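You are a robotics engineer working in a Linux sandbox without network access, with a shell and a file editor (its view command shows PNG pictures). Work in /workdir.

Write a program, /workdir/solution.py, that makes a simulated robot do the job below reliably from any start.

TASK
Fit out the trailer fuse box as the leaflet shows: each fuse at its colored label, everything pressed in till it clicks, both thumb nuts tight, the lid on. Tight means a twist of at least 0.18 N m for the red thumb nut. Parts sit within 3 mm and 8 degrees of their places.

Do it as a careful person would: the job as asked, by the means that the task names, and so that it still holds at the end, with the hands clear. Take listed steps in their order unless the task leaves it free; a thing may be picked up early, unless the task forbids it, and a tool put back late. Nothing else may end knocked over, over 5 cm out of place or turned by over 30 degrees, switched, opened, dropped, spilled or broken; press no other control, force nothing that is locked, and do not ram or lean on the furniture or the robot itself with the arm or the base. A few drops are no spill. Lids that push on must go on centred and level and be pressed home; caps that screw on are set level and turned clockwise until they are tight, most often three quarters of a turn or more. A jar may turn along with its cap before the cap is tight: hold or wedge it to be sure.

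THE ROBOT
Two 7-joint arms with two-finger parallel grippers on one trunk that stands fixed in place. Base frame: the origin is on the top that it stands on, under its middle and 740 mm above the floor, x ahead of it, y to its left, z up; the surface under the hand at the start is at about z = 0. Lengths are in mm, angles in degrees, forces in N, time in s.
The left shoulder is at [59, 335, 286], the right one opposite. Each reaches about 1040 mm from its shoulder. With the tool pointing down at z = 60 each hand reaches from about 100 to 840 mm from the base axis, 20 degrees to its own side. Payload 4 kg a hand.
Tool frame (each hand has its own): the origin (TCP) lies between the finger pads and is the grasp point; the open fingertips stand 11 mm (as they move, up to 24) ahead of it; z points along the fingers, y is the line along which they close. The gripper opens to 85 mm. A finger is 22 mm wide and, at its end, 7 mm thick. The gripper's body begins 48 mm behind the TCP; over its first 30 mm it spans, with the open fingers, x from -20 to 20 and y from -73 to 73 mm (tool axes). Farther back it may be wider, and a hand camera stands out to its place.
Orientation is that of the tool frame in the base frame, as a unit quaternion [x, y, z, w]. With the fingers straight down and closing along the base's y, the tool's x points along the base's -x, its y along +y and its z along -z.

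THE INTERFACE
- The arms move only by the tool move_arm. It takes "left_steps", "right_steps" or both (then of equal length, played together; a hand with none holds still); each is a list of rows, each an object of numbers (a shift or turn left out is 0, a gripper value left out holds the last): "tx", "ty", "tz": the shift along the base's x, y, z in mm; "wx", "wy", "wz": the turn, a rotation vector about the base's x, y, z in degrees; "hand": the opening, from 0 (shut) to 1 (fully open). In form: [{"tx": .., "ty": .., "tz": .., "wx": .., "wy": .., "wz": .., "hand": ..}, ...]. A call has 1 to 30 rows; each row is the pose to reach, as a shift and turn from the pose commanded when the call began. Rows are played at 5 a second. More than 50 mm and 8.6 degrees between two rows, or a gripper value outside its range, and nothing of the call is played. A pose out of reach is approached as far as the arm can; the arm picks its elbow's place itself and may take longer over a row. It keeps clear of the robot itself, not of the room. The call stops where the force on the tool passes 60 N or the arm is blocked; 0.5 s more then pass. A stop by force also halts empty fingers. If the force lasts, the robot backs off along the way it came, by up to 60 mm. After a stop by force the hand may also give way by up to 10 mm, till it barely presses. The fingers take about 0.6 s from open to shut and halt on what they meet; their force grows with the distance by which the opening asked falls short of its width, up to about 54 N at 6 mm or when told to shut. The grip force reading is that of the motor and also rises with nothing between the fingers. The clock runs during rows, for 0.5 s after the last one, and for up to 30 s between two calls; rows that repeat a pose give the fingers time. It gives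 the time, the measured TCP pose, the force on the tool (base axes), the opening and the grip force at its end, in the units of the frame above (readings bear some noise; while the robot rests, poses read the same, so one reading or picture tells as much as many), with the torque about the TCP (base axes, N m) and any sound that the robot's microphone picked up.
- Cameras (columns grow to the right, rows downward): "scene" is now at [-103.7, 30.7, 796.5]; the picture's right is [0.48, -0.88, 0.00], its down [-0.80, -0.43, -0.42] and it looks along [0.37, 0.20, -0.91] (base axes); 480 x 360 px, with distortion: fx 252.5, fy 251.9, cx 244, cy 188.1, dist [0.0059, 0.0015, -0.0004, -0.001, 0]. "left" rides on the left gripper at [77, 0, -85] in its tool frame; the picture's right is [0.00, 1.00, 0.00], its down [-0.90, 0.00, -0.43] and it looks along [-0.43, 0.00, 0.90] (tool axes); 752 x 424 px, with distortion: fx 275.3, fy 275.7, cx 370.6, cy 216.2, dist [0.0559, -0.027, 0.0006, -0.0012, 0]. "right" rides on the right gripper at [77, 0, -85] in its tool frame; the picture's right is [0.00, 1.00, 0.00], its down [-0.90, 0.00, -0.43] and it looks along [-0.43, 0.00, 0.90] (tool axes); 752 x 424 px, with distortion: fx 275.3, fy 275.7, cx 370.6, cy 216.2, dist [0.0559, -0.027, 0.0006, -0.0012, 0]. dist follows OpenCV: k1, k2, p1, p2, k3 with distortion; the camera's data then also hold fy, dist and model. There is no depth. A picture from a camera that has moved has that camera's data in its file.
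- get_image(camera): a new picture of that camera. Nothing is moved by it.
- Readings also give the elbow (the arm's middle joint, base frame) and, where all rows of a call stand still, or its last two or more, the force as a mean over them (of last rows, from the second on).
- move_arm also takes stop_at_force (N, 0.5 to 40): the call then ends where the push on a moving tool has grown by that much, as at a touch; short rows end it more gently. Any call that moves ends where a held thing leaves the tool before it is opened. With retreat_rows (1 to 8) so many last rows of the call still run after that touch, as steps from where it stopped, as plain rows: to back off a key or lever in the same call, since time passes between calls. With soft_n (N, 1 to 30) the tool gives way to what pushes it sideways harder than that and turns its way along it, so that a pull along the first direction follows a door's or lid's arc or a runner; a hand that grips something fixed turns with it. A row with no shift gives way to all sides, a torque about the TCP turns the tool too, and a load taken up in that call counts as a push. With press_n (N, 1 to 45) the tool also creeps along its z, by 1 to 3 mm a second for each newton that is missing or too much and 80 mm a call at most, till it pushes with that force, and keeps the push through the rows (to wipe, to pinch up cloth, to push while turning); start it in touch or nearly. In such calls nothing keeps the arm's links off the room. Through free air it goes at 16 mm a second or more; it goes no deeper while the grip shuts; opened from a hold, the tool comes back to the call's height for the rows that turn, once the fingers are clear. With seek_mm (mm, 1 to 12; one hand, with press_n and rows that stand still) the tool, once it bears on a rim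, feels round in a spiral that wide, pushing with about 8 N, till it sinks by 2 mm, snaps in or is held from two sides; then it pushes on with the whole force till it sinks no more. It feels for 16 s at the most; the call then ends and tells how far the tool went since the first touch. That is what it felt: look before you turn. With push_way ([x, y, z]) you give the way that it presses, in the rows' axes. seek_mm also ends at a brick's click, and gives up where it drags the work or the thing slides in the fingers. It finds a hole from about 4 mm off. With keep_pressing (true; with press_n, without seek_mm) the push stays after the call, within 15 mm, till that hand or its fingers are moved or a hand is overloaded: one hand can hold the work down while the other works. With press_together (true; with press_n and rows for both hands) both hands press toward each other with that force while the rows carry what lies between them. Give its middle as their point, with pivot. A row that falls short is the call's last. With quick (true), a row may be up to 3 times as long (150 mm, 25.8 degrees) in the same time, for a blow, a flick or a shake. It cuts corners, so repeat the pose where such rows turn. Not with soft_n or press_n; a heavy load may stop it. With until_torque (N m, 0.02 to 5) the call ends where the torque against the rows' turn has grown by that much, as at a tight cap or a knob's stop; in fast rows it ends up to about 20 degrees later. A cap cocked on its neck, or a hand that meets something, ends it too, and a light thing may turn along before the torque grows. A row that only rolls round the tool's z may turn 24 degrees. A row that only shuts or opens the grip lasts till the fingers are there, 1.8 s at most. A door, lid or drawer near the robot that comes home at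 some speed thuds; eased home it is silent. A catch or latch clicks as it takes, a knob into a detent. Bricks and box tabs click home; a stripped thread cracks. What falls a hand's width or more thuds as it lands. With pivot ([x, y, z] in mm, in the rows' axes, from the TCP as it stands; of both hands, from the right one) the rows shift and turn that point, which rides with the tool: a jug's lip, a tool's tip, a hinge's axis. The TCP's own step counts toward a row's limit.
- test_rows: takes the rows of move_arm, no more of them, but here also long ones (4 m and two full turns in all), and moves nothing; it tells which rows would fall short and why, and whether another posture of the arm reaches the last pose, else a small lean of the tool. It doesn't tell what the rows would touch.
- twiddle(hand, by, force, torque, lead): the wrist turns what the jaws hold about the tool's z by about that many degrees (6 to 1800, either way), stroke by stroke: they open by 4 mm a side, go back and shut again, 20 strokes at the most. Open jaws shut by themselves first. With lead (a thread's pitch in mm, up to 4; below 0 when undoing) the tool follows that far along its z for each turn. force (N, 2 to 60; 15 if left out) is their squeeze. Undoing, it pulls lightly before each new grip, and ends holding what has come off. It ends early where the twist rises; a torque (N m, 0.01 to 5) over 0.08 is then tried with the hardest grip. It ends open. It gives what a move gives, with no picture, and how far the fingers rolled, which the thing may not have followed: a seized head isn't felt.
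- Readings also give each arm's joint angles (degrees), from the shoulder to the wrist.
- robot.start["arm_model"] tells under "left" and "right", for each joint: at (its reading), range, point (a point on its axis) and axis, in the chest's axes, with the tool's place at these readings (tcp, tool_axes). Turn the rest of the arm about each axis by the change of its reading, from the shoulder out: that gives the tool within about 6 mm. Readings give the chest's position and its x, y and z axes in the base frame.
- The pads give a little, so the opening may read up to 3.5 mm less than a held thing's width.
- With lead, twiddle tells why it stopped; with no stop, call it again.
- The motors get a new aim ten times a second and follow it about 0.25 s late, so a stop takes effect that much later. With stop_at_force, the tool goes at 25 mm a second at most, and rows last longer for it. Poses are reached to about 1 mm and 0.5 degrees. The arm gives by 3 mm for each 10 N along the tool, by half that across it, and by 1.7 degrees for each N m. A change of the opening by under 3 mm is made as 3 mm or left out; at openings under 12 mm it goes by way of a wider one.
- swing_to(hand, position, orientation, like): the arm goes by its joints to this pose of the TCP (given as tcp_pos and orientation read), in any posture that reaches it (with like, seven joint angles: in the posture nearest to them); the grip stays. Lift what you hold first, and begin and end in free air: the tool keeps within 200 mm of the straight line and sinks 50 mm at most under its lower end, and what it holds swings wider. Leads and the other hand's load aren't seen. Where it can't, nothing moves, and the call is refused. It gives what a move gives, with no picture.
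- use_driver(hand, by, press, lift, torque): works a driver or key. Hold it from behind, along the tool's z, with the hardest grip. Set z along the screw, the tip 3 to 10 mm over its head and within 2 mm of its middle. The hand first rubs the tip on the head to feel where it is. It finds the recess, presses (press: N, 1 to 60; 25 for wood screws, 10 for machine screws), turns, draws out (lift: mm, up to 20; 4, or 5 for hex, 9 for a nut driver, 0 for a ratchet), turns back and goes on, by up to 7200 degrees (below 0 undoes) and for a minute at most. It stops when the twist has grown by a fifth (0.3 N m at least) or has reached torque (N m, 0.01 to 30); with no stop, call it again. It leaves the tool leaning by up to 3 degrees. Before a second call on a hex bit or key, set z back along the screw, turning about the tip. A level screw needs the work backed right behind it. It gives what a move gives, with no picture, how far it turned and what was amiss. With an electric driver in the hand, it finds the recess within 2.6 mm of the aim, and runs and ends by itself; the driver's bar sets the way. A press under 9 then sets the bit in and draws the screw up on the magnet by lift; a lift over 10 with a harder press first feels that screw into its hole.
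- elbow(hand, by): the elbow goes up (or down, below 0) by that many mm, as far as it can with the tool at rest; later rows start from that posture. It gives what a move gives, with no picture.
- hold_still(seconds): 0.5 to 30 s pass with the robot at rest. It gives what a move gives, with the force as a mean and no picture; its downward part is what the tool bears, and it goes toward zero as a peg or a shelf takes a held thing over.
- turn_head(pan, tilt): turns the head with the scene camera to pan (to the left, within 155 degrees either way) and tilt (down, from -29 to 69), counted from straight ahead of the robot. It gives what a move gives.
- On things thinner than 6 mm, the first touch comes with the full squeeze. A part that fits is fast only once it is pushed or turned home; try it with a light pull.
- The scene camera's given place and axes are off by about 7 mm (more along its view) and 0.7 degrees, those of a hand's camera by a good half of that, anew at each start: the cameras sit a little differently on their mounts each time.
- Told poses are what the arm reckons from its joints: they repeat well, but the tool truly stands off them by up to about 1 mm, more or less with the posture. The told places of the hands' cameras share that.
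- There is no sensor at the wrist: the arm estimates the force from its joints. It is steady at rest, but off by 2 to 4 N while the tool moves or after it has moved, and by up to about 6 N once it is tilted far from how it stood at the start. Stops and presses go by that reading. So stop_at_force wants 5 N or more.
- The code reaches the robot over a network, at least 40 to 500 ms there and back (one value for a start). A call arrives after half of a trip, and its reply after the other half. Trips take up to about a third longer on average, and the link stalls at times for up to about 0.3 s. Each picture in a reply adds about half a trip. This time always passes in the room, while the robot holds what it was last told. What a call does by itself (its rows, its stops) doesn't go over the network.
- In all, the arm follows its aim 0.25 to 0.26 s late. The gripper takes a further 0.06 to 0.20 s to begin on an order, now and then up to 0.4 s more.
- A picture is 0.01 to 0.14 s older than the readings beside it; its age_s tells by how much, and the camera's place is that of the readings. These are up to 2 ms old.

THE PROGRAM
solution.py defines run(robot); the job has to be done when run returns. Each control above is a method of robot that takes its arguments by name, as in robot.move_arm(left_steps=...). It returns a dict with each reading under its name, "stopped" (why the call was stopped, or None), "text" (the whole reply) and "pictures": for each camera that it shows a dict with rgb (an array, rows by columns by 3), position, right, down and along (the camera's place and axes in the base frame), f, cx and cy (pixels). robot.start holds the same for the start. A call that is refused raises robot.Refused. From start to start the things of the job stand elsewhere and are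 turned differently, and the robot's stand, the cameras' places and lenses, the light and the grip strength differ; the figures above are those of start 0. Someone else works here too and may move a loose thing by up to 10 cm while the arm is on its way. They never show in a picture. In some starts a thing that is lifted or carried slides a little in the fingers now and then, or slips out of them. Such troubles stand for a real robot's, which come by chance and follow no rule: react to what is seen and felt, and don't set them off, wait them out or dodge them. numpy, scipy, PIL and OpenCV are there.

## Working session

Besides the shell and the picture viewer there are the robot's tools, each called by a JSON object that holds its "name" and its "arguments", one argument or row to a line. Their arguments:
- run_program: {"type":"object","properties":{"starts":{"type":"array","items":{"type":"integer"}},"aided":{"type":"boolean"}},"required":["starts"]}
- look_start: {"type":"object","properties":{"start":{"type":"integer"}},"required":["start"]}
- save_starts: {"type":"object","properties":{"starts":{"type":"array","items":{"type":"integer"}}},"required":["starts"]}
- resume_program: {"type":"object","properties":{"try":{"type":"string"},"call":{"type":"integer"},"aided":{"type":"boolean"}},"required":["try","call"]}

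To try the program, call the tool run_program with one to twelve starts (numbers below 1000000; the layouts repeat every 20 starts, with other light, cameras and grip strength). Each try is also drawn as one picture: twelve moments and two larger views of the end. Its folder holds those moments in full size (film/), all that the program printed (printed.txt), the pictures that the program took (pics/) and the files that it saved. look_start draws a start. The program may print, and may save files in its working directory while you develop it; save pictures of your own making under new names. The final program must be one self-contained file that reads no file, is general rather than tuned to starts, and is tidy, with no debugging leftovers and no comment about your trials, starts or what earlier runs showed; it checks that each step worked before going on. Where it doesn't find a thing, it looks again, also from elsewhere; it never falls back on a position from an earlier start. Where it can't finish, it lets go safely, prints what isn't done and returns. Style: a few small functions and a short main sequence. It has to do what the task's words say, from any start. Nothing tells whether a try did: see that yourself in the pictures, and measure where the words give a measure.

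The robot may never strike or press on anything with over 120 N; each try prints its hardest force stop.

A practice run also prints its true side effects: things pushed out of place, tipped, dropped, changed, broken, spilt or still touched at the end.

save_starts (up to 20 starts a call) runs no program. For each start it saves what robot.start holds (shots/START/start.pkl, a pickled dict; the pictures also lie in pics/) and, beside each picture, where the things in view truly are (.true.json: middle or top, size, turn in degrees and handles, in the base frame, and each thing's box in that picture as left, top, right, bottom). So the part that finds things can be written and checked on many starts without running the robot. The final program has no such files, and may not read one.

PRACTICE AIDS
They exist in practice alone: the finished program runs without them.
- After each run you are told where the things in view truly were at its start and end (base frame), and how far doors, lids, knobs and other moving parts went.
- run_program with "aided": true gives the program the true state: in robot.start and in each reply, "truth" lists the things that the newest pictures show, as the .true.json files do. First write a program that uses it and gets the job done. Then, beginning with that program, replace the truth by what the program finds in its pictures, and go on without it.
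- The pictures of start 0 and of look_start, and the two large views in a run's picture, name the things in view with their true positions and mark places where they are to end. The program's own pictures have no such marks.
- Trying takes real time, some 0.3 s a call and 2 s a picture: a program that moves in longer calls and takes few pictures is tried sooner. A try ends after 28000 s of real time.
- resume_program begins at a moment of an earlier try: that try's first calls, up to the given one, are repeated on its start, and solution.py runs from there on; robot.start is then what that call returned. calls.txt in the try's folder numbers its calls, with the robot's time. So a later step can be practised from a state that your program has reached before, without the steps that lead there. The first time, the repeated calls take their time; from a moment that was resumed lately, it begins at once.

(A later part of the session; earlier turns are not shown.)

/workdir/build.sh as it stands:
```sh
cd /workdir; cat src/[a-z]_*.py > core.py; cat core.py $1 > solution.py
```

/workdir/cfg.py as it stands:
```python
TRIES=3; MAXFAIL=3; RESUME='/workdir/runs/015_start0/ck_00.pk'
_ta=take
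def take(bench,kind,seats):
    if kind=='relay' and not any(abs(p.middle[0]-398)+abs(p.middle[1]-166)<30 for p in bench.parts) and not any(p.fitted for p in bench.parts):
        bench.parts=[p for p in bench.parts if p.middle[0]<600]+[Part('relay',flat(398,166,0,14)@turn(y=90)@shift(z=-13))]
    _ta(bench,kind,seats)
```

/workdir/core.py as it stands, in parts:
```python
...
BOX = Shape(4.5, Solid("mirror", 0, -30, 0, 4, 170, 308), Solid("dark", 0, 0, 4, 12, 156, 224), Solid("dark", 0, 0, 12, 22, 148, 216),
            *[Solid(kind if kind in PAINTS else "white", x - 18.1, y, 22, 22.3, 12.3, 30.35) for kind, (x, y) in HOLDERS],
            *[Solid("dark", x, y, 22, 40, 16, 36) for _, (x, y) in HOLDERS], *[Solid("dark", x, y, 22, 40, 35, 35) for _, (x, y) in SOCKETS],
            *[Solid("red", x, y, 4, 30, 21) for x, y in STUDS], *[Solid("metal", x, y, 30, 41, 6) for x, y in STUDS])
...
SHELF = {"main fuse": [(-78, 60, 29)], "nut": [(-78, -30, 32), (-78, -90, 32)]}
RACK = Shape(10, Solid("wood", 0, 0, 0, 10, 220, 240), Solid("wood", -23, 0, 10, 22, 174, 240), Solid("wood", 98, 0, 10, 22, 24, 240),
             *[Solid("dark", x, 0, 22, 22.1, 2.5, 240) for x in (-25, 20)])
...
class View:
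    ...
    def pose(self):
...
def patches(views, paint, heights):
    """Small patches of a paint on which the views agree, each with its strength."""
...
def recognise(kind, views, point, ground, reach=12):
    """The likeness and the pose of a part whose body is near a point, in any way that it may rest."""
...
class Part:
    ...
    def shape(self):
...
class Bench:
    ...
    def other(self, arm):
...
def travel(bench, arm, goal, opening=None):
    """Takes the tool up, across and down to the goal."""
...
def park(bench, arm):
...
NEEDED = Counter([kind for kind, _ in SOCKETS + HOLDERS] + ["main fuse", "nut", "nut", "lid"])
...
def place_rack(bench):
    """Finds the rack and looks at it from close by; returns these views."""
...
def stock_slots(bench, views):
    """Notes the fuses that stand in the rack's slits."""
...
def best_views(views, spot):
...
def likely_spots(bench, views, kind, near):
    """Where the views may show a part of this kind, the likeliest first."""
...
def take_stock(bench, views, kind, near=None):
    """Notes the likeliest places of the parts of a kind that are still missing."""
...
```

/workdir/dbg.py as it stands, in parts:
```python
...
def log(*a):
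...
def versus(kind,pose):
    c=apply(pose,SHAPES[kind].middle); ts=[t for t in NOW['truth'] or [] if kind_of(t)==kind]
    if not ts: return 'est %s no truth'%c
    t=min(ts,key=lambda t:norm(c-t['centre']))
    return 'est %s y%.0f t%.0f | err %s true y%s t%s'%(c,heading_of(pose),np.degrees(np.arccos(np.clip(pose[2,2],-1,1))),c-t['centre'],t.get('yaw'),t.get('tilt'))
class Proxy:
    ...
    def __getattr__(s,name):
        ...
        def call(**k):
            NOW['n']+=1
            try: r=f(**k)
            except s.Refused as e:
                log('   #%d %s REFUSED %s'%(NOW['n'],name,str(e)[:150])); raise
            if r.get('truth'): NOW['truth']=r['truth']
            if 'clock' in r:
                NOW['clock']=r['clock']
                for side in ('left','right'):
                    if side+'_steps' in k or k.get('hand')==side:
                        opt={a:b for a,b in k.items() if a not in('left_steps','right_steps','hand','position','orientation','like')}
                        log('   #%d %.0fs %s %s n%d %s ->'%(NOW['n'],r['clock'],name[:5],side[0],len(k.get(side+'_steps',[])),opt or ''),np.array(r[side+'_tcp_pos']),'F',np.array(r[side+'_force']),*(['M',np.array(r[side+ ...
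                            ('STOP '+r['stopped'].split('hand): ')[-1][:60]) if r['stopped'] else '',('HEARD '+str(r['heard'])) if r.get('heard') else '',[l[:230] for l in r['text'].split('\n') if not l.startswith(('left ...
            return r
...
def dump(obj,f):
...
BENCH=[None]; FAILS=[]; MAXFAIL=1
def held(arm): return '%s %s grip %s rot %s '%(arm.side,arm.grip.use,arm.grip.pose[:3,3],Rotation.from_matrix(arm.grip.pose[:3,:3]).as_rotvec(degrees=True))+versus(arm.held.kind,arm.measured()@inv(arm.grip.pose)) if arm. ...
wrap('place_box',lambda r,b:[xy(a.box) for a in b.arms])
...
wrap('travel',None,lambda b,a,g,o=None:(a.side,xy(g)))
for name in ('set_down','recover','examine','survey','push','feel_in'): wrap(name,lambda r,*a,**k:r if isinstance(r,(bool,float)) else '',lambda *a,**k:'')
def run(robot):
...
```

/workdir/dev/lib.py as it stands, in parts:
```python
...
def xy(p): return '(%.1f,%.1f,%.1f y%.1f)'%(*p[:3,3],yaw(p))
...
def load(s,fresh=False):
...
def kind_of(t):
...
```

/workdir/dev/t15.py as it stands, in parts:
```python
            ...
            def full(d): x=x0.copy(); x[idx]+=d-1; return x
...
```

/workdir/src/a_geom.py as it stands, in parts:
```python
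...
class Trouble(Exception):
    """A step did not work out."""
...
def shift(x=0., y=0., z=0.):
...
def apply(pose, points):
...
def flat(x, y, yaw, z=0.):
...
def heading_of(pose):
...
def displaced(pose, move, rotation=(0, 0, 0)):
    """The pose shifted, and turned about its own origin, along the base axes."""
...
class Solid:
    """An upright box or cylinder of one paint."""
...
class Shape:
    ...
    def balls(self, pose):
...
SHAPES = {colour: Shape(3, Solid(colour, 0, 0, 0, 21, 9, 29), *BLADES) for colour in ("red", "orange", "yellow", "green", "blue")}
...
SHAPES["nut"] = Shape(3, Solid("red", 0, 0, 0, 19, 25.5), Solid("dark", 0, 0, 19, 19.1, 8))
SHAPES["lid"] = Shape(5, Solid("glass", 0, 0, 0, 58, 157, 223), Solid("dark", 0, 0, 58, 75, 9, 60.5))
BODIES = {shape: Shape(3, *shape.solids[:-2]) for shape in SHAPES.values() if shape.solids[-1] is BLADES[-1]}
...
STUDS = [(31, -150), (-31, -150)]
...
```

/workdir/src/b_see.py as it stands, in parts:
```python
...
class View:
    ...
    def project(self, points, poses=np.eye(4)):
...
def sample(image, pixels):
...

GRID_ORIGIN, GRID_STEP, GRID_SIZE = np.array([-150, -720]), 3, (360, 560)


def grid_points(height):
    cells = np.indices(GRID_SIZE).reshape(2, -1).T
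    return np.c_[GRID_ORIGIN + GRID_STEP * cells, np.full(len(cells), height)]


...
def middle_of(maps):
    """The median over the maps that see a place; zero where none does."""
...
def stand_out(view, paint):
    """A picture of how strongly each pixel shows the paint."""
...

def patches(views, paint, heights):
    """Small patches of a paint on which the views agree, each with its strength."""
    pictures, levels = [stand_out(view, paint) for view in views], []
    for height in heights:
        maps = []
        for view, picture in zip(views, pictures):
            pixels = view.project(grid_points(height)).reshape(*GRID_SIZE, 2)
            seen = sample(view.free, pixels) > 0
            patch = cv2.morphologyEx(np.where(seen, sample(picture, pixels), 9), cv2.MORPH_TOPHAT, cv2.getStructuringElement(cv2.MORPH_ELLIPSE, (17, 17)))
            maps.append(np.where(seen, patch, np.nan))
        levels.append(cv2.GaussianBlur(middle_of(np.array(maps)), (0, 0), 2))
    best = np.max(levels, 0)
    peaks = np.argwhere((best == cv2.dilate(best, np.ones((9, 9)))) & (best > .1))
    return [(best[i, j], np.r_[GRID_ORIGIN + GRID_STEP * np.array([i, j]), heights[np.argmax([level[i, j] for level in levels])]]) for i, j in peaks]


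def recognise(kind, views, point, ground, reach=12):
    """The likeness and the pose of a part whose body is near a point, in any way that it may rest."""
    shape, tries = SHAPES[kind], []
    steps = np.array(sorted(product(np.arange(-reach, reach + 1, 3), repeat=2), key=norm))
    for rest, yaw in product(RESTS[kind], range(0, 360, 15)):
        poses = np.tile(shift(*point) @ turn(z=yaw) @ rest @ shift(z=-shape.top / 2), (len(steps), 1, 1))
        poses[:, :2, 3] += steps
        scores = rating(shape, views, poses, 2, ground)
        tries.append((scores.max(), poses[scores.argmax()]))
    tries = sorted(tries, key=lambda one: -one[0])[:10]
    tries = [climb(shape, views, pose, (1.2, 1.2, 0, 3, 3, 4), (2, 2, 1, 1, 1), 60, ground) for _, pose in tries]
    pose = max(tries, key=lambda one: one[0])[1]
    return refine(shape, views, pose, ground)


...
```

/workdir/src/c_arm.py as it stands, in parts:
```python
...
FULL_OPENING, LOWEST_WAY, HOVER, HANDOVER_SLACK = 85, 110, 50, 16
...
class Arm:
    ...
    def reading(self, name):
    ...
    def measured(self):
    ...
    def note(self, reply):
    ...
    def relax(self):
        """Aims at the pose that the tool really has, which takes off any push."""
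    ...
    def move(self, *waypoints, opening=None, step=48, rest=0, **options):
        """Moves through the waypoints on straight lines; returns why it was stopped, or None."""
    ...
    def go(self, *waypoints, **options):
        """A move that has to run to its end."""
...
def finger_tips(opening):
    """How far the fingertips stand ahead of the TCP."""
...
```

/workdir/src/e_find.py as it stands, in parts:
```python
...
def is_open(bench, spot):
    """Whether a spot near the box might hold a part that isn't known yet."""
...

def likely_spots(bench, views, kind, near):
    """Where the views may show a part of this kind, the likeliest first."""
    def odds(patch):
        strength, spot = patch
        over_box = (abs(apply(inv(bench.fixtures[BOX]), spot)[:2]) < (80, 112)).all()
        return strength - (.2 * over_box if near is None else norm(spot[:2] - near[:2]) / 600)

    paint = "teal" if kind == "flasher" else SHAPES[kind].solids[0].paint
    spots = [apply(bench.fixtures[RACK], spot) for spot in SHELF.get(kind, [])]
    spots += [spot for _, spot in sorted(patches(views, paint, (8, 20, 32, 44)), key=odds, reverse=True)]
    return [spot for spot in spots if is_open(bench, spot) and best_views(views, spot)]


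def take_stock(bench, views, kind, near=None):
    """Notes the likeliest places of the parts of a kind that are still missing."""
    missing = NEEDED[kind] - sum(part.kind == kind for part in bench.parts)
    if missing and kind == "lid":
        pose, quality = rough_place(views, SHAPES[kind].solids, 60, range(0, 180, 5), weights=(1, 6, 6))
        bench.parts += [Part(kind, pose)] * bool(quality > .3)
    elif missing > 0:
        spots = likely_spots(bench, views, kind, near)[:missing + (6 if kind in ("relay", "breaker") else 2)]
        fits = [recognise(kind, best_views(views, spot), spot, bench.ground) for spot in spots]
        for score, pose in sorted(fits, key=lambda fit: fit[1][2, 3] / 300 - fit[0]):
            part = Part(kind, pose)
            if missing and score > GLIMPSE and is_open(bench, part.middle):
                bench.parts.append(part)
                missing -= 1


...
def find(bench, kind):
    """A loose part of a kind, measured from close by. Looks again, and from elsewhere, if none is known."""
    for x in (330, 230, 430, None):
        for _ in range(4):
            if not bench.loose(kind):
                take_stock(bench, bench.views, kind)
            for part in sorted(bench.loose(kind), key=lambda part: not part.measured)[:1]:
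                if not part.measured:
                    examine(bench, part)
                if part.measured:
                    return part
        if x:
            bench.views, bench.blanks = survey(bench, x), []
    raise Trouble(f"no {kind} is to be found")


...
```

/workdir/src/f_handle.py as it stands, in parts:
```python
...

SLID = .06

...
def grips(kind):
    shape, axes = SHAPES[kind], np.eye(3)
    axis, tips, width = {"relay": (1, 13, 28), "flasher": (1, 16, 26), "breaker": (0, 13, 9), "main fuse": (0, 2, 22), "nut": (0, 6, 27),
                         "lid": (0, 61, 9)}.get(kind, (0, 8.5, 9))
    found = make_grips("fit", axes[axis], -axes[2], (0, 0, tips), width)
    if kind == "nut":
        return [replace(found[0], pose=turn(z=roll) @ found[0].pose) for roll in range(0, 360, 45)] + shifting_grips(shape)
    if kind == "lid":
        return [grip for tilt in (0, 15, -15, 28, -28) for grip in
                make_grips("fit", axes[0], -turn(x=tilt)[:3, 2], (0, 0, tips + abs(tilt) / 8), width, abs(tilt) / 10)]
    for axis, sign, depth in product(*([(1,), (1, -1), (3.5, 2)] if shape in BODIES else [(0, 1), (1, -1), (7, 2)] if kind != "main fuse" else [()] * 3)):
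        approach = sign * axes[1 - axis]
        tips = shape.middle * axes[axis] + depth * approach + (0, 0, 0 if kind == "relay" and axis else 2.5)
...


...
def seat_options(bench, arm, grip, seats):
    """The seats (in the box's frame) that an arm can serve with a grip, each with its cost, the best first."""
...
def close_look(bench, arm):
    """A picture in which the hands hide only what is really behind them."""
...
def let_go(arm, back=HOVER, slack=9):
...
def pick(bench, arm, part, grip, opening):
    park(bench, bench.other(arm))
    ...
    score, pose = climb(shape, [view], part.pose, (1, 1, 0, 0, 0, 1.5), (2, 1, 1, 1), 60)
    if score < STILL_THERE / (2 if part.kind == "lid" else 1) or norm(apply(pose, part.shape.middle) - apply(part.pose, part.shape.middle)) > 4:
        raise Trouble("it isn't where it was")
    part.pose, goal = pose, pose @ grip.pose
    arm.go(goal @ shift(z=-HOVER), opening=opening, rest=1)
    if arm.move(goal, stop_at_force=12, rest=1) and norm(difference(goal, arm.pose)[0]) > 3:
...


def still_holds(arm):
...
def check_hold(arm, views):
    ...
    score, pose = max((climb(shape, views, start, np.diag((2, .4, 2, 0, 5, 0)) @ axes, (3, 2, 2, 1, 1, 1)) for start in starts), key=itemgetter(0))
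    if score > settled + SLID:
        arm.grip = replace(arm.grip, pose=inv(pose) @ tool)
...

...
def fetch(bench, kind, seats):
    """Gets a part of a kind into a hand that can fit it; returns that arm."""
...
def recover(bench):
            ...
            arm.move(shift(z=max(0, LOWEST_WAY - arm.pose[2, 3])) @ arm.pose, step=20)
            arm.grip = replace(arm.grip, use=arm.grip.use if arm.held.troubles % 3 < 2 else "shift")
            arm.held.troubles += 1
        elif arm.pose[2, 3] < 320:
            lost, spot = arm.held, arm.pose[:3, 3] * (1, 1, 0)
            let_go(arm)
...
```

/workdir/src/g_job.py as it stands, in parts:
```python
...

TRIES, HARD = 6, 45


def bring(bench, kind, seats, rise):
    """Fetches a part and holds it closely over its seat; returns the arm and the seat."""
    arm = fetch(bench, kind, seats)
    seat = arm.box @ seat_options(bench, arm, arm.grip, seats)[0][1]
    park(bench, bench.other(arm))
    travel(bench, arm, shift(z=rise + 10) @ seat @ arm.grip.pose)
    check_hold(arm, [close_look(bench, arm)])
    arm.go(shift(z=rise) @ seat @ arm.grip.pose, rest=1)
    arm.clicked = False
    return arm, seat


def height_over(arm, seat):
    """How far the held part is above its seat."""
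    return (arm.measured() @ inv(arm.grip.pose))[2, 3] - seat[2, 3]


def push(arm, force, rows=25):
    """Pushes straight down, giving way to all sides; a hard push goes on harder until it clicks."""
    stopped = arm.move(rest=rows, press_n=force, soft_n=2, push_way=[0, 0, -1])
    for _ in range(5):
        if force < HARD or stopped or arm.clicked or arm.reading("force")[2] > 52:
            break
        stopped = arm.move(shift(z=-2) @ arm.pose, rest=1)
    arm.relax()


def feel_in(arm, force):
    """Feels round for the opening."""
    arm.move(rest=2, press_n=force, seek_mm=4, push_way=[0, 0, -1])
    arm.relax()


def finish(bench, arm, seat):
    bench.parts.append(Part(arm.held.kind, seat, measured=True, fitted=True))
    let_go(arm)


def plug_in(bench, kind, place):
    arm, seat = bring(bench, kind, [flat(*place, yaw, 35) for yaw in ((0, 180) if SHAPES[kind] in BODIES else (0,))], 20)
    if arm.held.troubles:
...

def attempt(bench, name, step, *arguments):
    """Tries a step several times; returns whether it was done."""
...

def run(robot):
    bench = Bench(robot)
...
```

View /workdir/tmp/m.png

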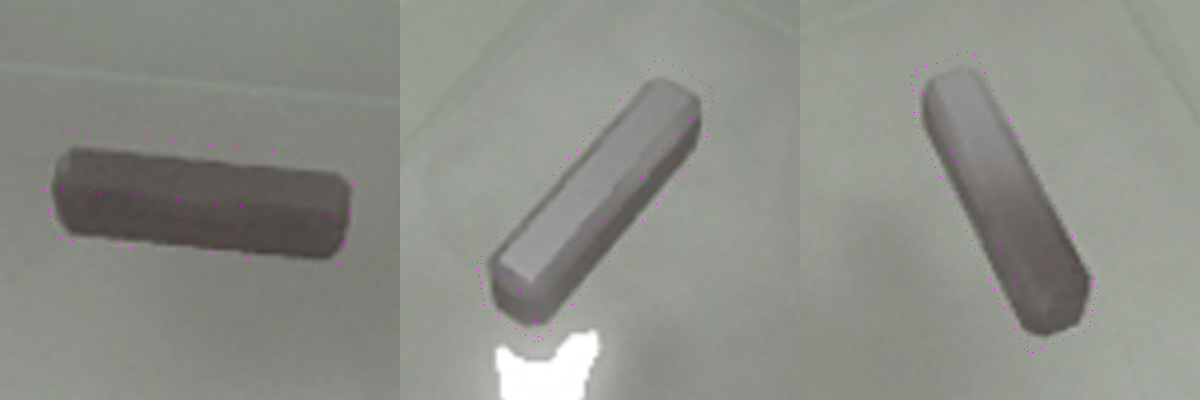

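```bash
cd /workdir && python - <<'E'
s=open('src/a_geom.py').read()
s=s.replace('Solid("glass", 0, 0, 0, 58, 157, 223), Solid("dark", 0, 0, 58, 75, 9, 60.5))','Solid("glass", 0, 0, 0, 58, 156, 223), Solid("dark", 0, 0, 58, 76, 12, 59))')
open('src/a_geom.py','w').write(s)

s=open('src/f_handle.py').read()
s=s.replace('"flasher": (1, 16, 26)','"flasher": (1, 16, 28)').replace('"lid": (0, 61, 9)','"lid": (0, 61, 14)')
s=s.replace('''    part.pose, goal = pose, pose @ grip.pose
''','''    part.pose = part.pose if part.kind == "lid" else pose
    goal = part.pose @ grip.pose
''').replace("apply(part.pose, part.shape.middle)) > 4:","apply(part.pose, part.shape.middle)) > 4 + part.shape.top / 30:")
s=s.replace("    if score > settled + SLID:","    if score > settled + SLID and norm(shape.balls(pose) - shape.balls(expected), axis=1).max() > 3.5:").replace("SLID = .06","SLID = .05")
s=s.replace('''            arm.grip = replace(arm.grip, use=arm.grip.use if arm.held.troubles % 3 < 2 else "shift")
            arm.held.troubles += 1
''','''            arm.held.troubles += 1
            arm.grip = replace(arm.grip, use=arm.grip.use if arm.held.troubles % 2 else "shift")
''')
open('src/f_handle.py','w').write(s)

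s=open('src/e_find.py').read()
s=s.replace("key=lambda part: not part.measured)[:1]","key=lambda part: (-part.troubles, not part.measured))[:1]")
open('src/e_find.py','w').write(s)

s=open('src/g_job.py').read()
a=s.index("def bring("); b=s.index("def attempt(")
s=s[:a]+'''def bring(bench, kind, seats, rise):
    """Fetches a part and holds it closely over its seat; returns the arm and the seat."""
    arm = fetch(bench, kind, seats)
    seat = arm.box @ seat_options(bench, arm, arm.grip, seats)[0][1]
    park(bench, bench.other(arm))
    travel(bench, arm, shift(z=rise + 20) @ seat @ arm.grip.pose)
    arm.move(shift(z=rise) @ seat @ arm.grip.pose, stop_at_force=12, rest=1)
    if not still_holds(arm):
        raise Trouble("it slipped out of the fingers")
    arm.clicked = False
    return arm, seat


def height_over(arm, seat):
    """How far the held part is above its seat."""
    return (arm.measured() @ inv(arm.grip.pose))[2, 3] - seat[2, 3]


def push(arm, force, rows=12):
    """Pushes straight down while giving way to all sides; returns whether the push was stopped."""
    return arm.move(rest=rows, press_n=force, soft_n=2, push_way=[0, 0, -1])


def press_home(arm):
    """Pushes hard, then harder with a little wiggle, until it clicks; returns whether it did."""
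    stopped = push(arm, 45, 25)
    for _ in range(4):
        if stopped or arm.clicked or arm.reading("force")[2] > 52:
            break
        aim = shift(z=-1.2) @ arm.pose
        stopped = arm.move(*(shift(x, y) @ aim for x, y in ((2, 0), (0, 2), (-2, 0), (0, -2), (0, 0))), step=1.5, rest=1)
    arm.relax()
    return arm.clicked


def settle(arm, seat, within, force=8):
    """Lowers the held part lightly, feeling round for the opening if need be; returns whether it got down so far."""
    push(arm, force)
    arm.relax()
    if height_over(arm, seat) > within:
        arm.move(rest=2, press_n=force, seek_mm=5, push_way=[0, 0, -1])
        arm.relax()
    return height_over(arm, seat) < within


def release(bench, arm, pose):
    """Leaves the held part at a pose, and returns it."""
    part = Part(arm.held.kind, pose, measured=True, troubles=1)
    bench.parts.append(part)
    let_go(arm)
    return part


def reach_over(arm, point):
    """Brings the shut fingertips over a point."""
    goal = displaced(arm.pose, point + (0, 0, 8) - apply(arm.pose, (0, 0, finger_tips(0))))
    arm.go(displaced(arm.pose, (*goal[:2, 3] - arm.pose[:2, 3], 0)), opening=0, rest=3)
    arm.go(goal, rest=1)


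def plug_in(bench, kind, place):
    arm, seat = bring(bench, kind, [flat(*place, yaw, 35) for yaw in ((0, 180) if SHAPES[kind] in BODIES else (0,))], 20)
    if arm.held.troubles:
        settle(arm, seat, 4, 14)
    if not press_home(arm) and height_over(arm, seat) > 3.8:
        raise Trouble("it didn't go in")
    part = release(bench, arm, seat)
    if not arm.clicked:
        reach_over(arm, apply(seat, (0, 16.5, 32) if kind == "breaker" else (0, 0, part.shape.top + 4)))
        press_home(arm)
        arm.go(shift(z=HOVER) @ arm.pose)
    if not arm.clicked:
        raise Trouble("it didn't click in")
    part.fitted = True


def lay_main_fuse(bench):
    arm, seat = bring(bench, "main fuse", [flat(0, STUDS[0][1], yaw, 30) for yaw in (90, -90)], 14)
    if not settle(arm, seat, 2.5):
        raise Trouble("it didn't go over the studs")
    release(bench, arm, seat).fitted = True


def screw_on(bench, stud):
    arm, seat = bring(bench, "nut", [flat(*stud, yaw, 39.3) for yaw in range(0, 360, 45)], 5)
    if not settle(arm, seat, 1):
        raise Trouble("it didn't go onto the stud")
    for _ in range(6):
        if arm.note(bench.robot.twiddle(hand=arm.side, by=1800, torque=.3, lead=.25)):
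            break
    tight = "twist" in str(arm.reply["stopped"])
    arm.relax()
    if not tight:
        raise Trouble("it didn't get tight")
    release(bench, arm, shift(z=-7.3) @ seat).fitted = True


def close_lid(bench):
    arm, seat = bring(bench, "lid", [flat(0, 0, yaw, 12) for yaw in (0, 180)], 58)
    arm.move(shift(z=14) @ seat @ arm.grip.pose, stop_at_force=15)
    if not settle(arm, seat, 7, 12) or not press_home(arm) and height_over(arm, seat) > 1.5:
        raise Trouble("it didn't go on")
    release(bench, arm, seat).fitted = True


'''+s[b:]
s=s.replace("TRIES, HARD = 6, 45","TRIES = 8")
open('src/g_job.py','w').write(s)
s=open('dbg.py').read()
s=s.replace("'survey','push','feel_in')","'survey','press_home','settle')").replace("isinstance(r,(bool,float))","isinstance(r,(bool,np.bool_,float))")
s=s.replace("def run(robot):","""_bring=bring
def bring(bench,kind,seats,rise):
    arm,seat=_bring(bench,kind,seats,rise)
    if PEEK:
        v=close_look(bench,arm); dump(dict(bench=bench,args=(arm,[v]),truth=NOW['truth']),'a_%04d_peek.pk'%NOW['n']); log(' < peek',held(arm),'seat y%.0f'%heading_of(seat))
    return arm,seat
PEEK=True
def run(robot):""")
s=s.replace("'truth')) and","'truth','stops so')) and").replace("'position','orientation','like')}","'position','orientation','like','push_way','soft_n','torque','lead','by')}")
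s=s.replace("rot %s '%(arm.side,arm.grip.use,arm.grip.pose[:3,3],Rotation.from_matrix(arm.grip.pose[:3,:3]).as_rotvec(degrees=True))","'%(arm.side,arm.grip.use,arm.grip.pose[:3,3])")
s=s.replace("return 'est %s y%.0f t%.0f | err %s true y%s t%s'%(c,","return 'est %s y%.0f t%.0f | err %s true y%s t%s'%(c.round().astype(int),")
open('dbg.py','w').write(s)
E
sh build.sh "dbg.py cfg.py"; python -c "import solution"; cat dev/t20.py | head -30
```

```text
from lib import *
TR={};FA={}
for s in map(int,sys.argv[1:]):
    b,V,C,G,T=load(s); rng=np.random.default_rng(s); RV=[v for t,g in G.items() if t[0]=='rack' for v in g]
    if len(RV)>2:
        core.look_round=lambda *a,**k:RV; place_rack(b)
        for k,p in (('nut',(-78,-30,32)),('nut',(-78,-90,32)),('main fuse',(-78,60,29))):
            p=apply(b.fixtures[RACK],p); sc,q=recognise(k,best_views(RV,p),p,b.ground); TR.setdefault(k,[]).append('%.2f(%.1f,%.0f)'%(sc,norm(apply(q,SHAPES[k].middle)-p),np.degrees(np.arccos(q[2,2].clip(-1,1)))))
        for k,p in (('red',(-78,-30,32)),('nut',(-25,46,32)),('relay',(-25,-92,32)),('main fuse',(20,-92,32)),('orange',(75,0,20)),('yellow',(-78,90,25))):
            p=apply(b.fixtures[RACK],p); W=best_views(RV,p); FA.setdefault(k+'*',[]).append('%.2f'%recognise(k,W,p,b.ground)[0])
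    for tag,g in G.items():
        k=kind_of(dict(name=tag[0]))
        if not k or k=='lid' or len(g)<2: continue
        c=np.array(tag[1]); t=[t for t in T if tuple(t['centre'])==tag[1]][0]; sc,p=recognise(k,g,c+(3,-2,0),b.ground); e=norm(apply(p,SHAPES[k].middle)-c); dt=np.degrees(np.arccos(p[2,2]))-t['tilt']
        TR.setdefault(k if k in('relay','flasher') else 'fuse',[]).append('%.2f'%sc+('(%d:%.1f,%.0f,%.1f)'%(s,e,dt,p[2,0]) if e>1.6 or abs(dt)>4 or (k in('relay','flasher') and abs(p[2,0])>.3) else ''))
        a=rng.uniform(0,7); q=c+55*np.array([np.cos(a),np.sin(a),0])
        if all(norm(q-t['centre'])>45 for t in T if kind_of(t)=='relay'): FA.setdefault('relay',[]).append('%.2f'%recognise('relay',g,q,b.ground)[0])
        if rng.random()<.3: FA.setdefault('breaker',[]).append('%.2f'%recognise('breaker',g,q,b.ground)[0])
for n,D in(('true',TR),('false',FA)):
    for k,v in D.items(): print(n,k,' '.join(sorted(v,reverse=n=='false')[:8 if n=='false' else 99]))
```

```bash
cd /workdir/dev && cat > t29.py <<'E'
from lib import *
for s in map(int,sys.argv[1:]):
    b,V,C,G,T=load(s); RV=[v for t,g in G.items() if t[0]=='rack' for v in g]
    if len(RV)>2:
        core.look_round=lambda *a,**k:RV; place_rack(b); stock_slots(b,RV); b.views+=RV
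    for kind in sorted(NEEDED, key=lambda kind: (kind == "relay", kind not in SHELF))[:-1]: take_stock(b,b.views,kind)
    pickle.dump([(p.kind,p.pose,p.measured) for p in b.parts],open('parts_%d.pk'%s,'wb'))
    R_=[np.array(t['centre']) for t in T if kind_of(t)=='relay']; ps=patches(b.views,'dark',(8,20,32,44)); o=''
    for spot in likely_spots(b,b.views,'relay',None)[:10]:
        st=[a for a,q in ps if norm(q-spot)<.1][0]; sc,p=recognise('relay',best_views(b.views,spot),spot,b.ground)
        o+=' %s%.2f/%.2f'%('T' if min(norm(spot[:2]-r[:2]) for r in R_)<20 else 'f%s'%apply(inv(b.box),spot)[:2].round().astype(int).tolist(),st,sc)
    print(s,o,'| true',[apply(inv(b.box),r).round().astype(int).tolist() for r in R_])
E
export OMP_NUM_THREADS=1; python t29.py 1 3 4 5 6 0 > ../tmp/a.txt & python t29.py 7 8 9 11 12 19 > ../tmp/b.txt; wait; cat ../tmp/a.txt ../tmp/b.txt | sed 's/, /,/g'
```

```text
1  T0.41/0.50 T0.35/0.54 f[-83,-450]0.33/0.17 f[212,98]0.32/0.19 T0.30/0.30 f[437,-142]0.29/0.17 f[397,-436]0.29/0.13 f[397,-481]0.28/0.14 f[394,-520]0.28/0.14 f[203,-88]0.28/0.26 | true [[69,-511,14],[-121,-196,14],[52,-183,18]]
3  T0.39/0.49 T0.38/0.49 T0.38/0.40 f[199,104]0.29/0.18 f[393,-511]0.27/0.18 f[55,-217]0.26/0.04 f[396,-388]0.26/0.14 f[372,-445]0.25/0.14 f[514,46]0.25/0.20 f[384,-328]0.25/0.22 | true [[-97,-337,14],[46,-514,14],[-47,-182,18]]
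4  f[78,-226]0.45/0.00 T0.37/0.47 T0.33/0.59 f[186,180]0.32/0.28 f[198,210]0.32/0.27 f[156,30]0.32/0.23 f[-3,-223]0.26/0.04 f[399,-429]0.24/0.11 f[399,-516]0.24/0.16 f[18,-331]0.24/-0.09 | true [[188,-441,14],[-131,-220,14],[-123,-170,14]]
5  T0.33/0.52 f[-44,38]0.51/0.15 f[202,110]0.31/0.14 T0.30/0.51 f[193,53]0.29/0.20 T0.28/0.48 f[82,-208]0.28/0.04 f[505,2]0.27/0.24 f[25,-337]0.26/-0.08 f[397,-487]0.25/0.15 | true [[93,-496,14],[117,-5,14],[94,-94,17]]
6  T0.40/0.44 T0.36/0.61 f[130,-213]0.35/-0.03 f[16,-216]0.30/-0.04 T0.30/0.51 f[25,-336]0.29/-0.12 f[397,-507]0.27/0.16 f[505,90]0.26/0.23 f[169,-192]0.26/0.18 f[397,-444]0.25/0.12 | true [[-110,-199,14],[119,-5,14],[32,-512,14]]
0  T0.38/0.63 f[155,-397]0.37/0.22 T0.36/0.30 T0.33/0.50 f[554,-109]0.29/0.15 f[194,-73]0.28/0.24 f[398,-433]0.28/0.13 f[398,-475]0.28/0.17 f[398,-517]0.28/0.18 f[431,-112]0.27/0.12 | true [[135,-511,14],[167,-340,14],[148,-105,14]]
7  f[134,-216]0.38/0.07 T0.36/0.51 f[26,-336]0.35/-0.13 f[164,-189]0.32/0.16 f[209,105]0.32/0.16 f[38,-216]0.32/0.00 T0.31/0.51 f[17,-369]0.30/-0.06 f[173,-363]0.28/0.20 f[395,-522]0.24/0.16 | true [[-38,-486,14],[2,-130,18],[-102,-352,14]]
8  f[65,-521]0.33/0.08 T0.33/0.41 T0.28/0.63 f[175,-206]0.28/0.16 T0.27/0.56 f[172,-182]0.26/0.15 f[511,53]0.26/0.18 f[395,-506]0.26/0.17 f[29,-383]0.25/-0.04 f[395,-428]0.25/0.14 | true [[99,-417,14],[118,-186,14],[102,-51,14]]
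9  f[-20,-512]0.46/0.49 f[64,-218]0.35/0.03 T0.33/0.64 T0.31/0.45 f[25,-338]0.28/-0.07 f[163,-254]0.26/0.14 f[10,-362]0.25/-0.07 f[397,-440]0.25/0.15 f[397,-419]0.24/0.15 f[196,-143]0.24/0.32 | true [[-104,-468,14],[-120,-27,14],[-33,-528,14]]
11  f[-20,-492]0.37/0.11 T0.30/0.61 f[196,126]0.29/0.18 T0.28/0.36 f[46,-207]0.26/0.08 f[397,-516]0.25/0.15 f[397,-417]0.24/0.15 f[190,-72]0.24/0.25 f[364,-510]0.24/0.13 f[364,-489]0.24/0.13 | true [[-60,-125,19],[102,-57,14],[112,-489,14]]
12  T0.45/0.50 T0.37/0.46 f[7,-387]0.32/-0.08 f[208,147]0.29/0.17 f[1,-417]0.29/-0.08 f[202,96]0.28/0.20 f[-202,-645]0.28/0.15 f[-193,-630]0.27/0.15 f[398,-447]0.26/0.15 f[398,-498]0.26/0.18 | true [[-16,-184,18],[-92,-500,14],[144,-80,14]]
19  T0.40/0.51 T0.37/0.53 f[26,-478]0.35/0.13 f[193,114]0.33/0.13 T0.31/0.54 f[28,-336]0.30/-0.13 f[17,-317]0.28/-0.12 f[307,245]0.25/0.19 f[166,-351]0.25/0.11 f[401,-505]0.24/0.19 | true [[-32,-499,14],[-117,-131,14],[-121,-265,14]]
```

```bash
cd /workdir && python - <<'E'
s=open('src/b_see.py').read()
a=s.index("def patches("); b=s.index("def recognise(")
s=s[:a]+'''def patches(views, paint, heights, ignored):
    """Small patches of a paint, at the heights of a map, on which the views agree; each with its strength. Some solids are left out."""
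    points, maps = grid_points(heights.ravel()), []
    for view in views:
        free, pixels = view.free.copy(), view.project(points).reshape(*GRID_SIZE, 2)
        for solid, pose in ignored:
            corners = [(*corner, z) for corner in solid.outline for z in (solid.bottom, solid.top)]
            cv2.fillConvexPoly(free, cv2.convexHull(view.project(corners, pose).clip(-5000, 5000).astype(np.int32)), 0)
        picture, seen = sample(stand_out(view, paint), pixels), sample(cv2.erode(free, np.ones((3, 3))), pixels) > 0
        patch = cv2.morphologyEx(np.where(seen, picture, np.median(picture[seen]) if seen.any() else 0), cv2.MORPH_TOPHAT, DISC)
        maps.append(np.where(seen, patch, np.nan))
    level = cv2.GaussianBlur(middle_of(np.array(maps)), (0, 0), 2)
    peaks = np.flatnonzero((level == cv2.dilate(level, np.ones((9, 9)))) & (level > .1))
    return list(zip(level.ravel()[peaks], points[peaks]))


'''+s[b:]
s=s.replace("np.full(len(cells), height)]","np.broadcast_to(height, len(cells))]")
s=s.replace("(360, 560)\n","(360, 560)\nDISC = cv2.getStructuringElement(cv2.MORPH_ELLIPSE, (17, 17))\n")
open('src/b_see.py','w').write(s)
s=open('src/e_find.py').read()
a=s.index("def likely_spots("); b=s.index("def take_stock(")
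s=s[:a]+'''def likely_spots(bench, views, kind, near):
    """Where the views may show a part of this kind, the likeliest first."""
    paint, box = "teal" if kind == "flasher" else SHAPES[kind].solids[0].paint, bench.fixtures[BOX]
    heights = cv2.dilate(bench.ground[::GRID_STEP, ::GRID_STEP], np.ones((5, 5))) + (7 if SHAPES[kind] in BODIES else 17)
    found = patches(views, paint, heights, [(solid, box) for solid in BOX.solids if solid.paint == paint != "mirror"])
    focus, span = (apply(box, (0, -280, 0)), 3000) if near is None else (near, 600)
    spots = [apply(bench.fixtures[RACK], spot) for spot in SHELF.get(kind, [])]
    spots += [spot for _, spot in sorted(found, key=lambda patch: norm(patch[1][:2] - focus[:2]) / span - patch[0])]
    return [spot for spot in spots if is_open(bench, spot) and best_views(views, spot)]


'''+s[b:]
open('src/e_find.py','w').write(s)
E
sh build.sh; cd dev; cat > t29.py <<'E'
from lib import *
for s in map(int,sys.argv[1:]):
    b,V,C,G,T=load(s); RV=[v for t,g in G.items() if t[0]=='rack' for v in g]; t0=time.time(); o=''
    if len(RV)>2:
        core.look_round=lambda *a,**k:RV; place_rack(b); stock_slots(b,RV); b.views+=RV
    else: continue
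    for kind in sorted(NEEDED, key=lambda kind: (kind == "relay", kind not in SHELF)):
        missing=NEEDED[kind]-sum(p.kind==kind for p in b.parts)
        R_=[np.array(t['centre']) for t in T if kind_of(t)==kind and not any(norm(p.middle-t['centre'])<12 for p in b.parts)]
        if missing>0 and kind!='lid':
            spots=likely_spots(b,b.views,kind,None); ranks=sorted(next((i for i,q in enumerate(spots) if norm(q[:2]-r[:2])<22),99) for r in R_)
            if ranks!=list(range(len(ranks))): o+=' | %s %s'%(kind,ranks)
        take_stock(b,b.views,kind)
    for p in b.parts:
        d=[norm(apply(p.pose,p.shape.middle)-t['centre']) for t in T if kind_of(t)==p.kind]+[99]
        if min(d)>15 and p.kind!='lid' and not(p.kind=='nut' and 57<min(d)<62): o+=' FALSE %s:%d'%(p.kind,min(d))+(xy(inv(b.box)@p.pose))
    pickle.dump([(p.kind,p.pose,p.measured) for p in b.parts],open('parts_%d.pk'%s,'wb'))
    print(s,'%.0fs'%(time.time()-t0),dict(NEEDED-Counter(p.kind for p in b.parts)),o)
E
cat > par <<'E'
#!/bin/sh
export OMP_NUM_THREADS=1; python $1 1 3 4 5 6 > ../tmp/a.txt 2>&1 & python $1 7 8 9 11 12 > ../tmp/b.txt 2>&1; wait; cat ../tmp/a.txt ../tmp/b.txt | sed 's/, /,/g'
E
chmod +x par; ./par t29.py
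```

```text
1 28s {}  | relay [0,2,6] FALSE breaker:99(57.1,-249.4,22.0 y0.6)
3 31s {} 
4 27s {'relay': 1}  | relay [1,2,10]
5 31s {}  | relay [0,1,6] FALSE main fuse:99(-27.9,-110.2,14.8 y-100.0)
6 31s {}  | relay [0,1,7]
7 27s {}  | relay [1,3,4]
8 32s {}  | relay [0,1,4]
9 30s {}  | relay [0,2,6]
11 30s {}  | relay [1,2,4]
12 27s {}  | relay [0,1,6]
```

```bash
cd /workdir; wc -l src/*.py; cat cfg.py; cat build.sh; ls; ls runs
```

```text
  179 src/a_geom.py
  295 src/b_see.py
  150 src/c_arm.py
  137 src/d_bench.py
  172 src/e_find.py
  268 src/f_handle.py
  140 src/g_job.py
 1341 total
TRIES=3; MAXFAIL=3; RESUME='/workdir/runs/015_start0/ck_00.pk'
_ta=take
def take(bench,kind,seats):
    if kind=='relay' and not any(abs(p.middle[0]-398)+abs(p.middle[1]-166)<30 for p in bench.parts) and not any(p.fitted for p in bench.parts):
        bench.parts=[p for p in bench.parts if p.middle[0]<600]+[Part('relay',flat(398,166,0,14)@turn(y=90)@shift(z=-13))]
    _ta(bench,kind,seats)
cd /workdir; cat src/[a-z]_*.py > core.py; cat core.py $1 > solution.py
base.py
build.sh
cfg.py
core.py
dbg.py
dev
exp1.py
exp2.py
explore.py
lg
old
pics
rec.py
runs
shots
solution.py
src
start0
tmp
002_start1
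003_start0
004_start0
005_start0
006_start0
007_start0
008_start0
009_start0
010_start0
010_start1
010_start2
010_start3
011_start0
011_start1
011_start2
011_start3
011_start4
011_start5
011_start6
011_start7
011_start8
011_start9
012_start0
012_start19
013_start1
013_start10
013_start11
013_start12
013_start2
013_start3
013_start4
013_start5
013_start6
013_start7
013_start8
013_start9
014_start0
015_start0
016_start0
017_start0
018_start0
```

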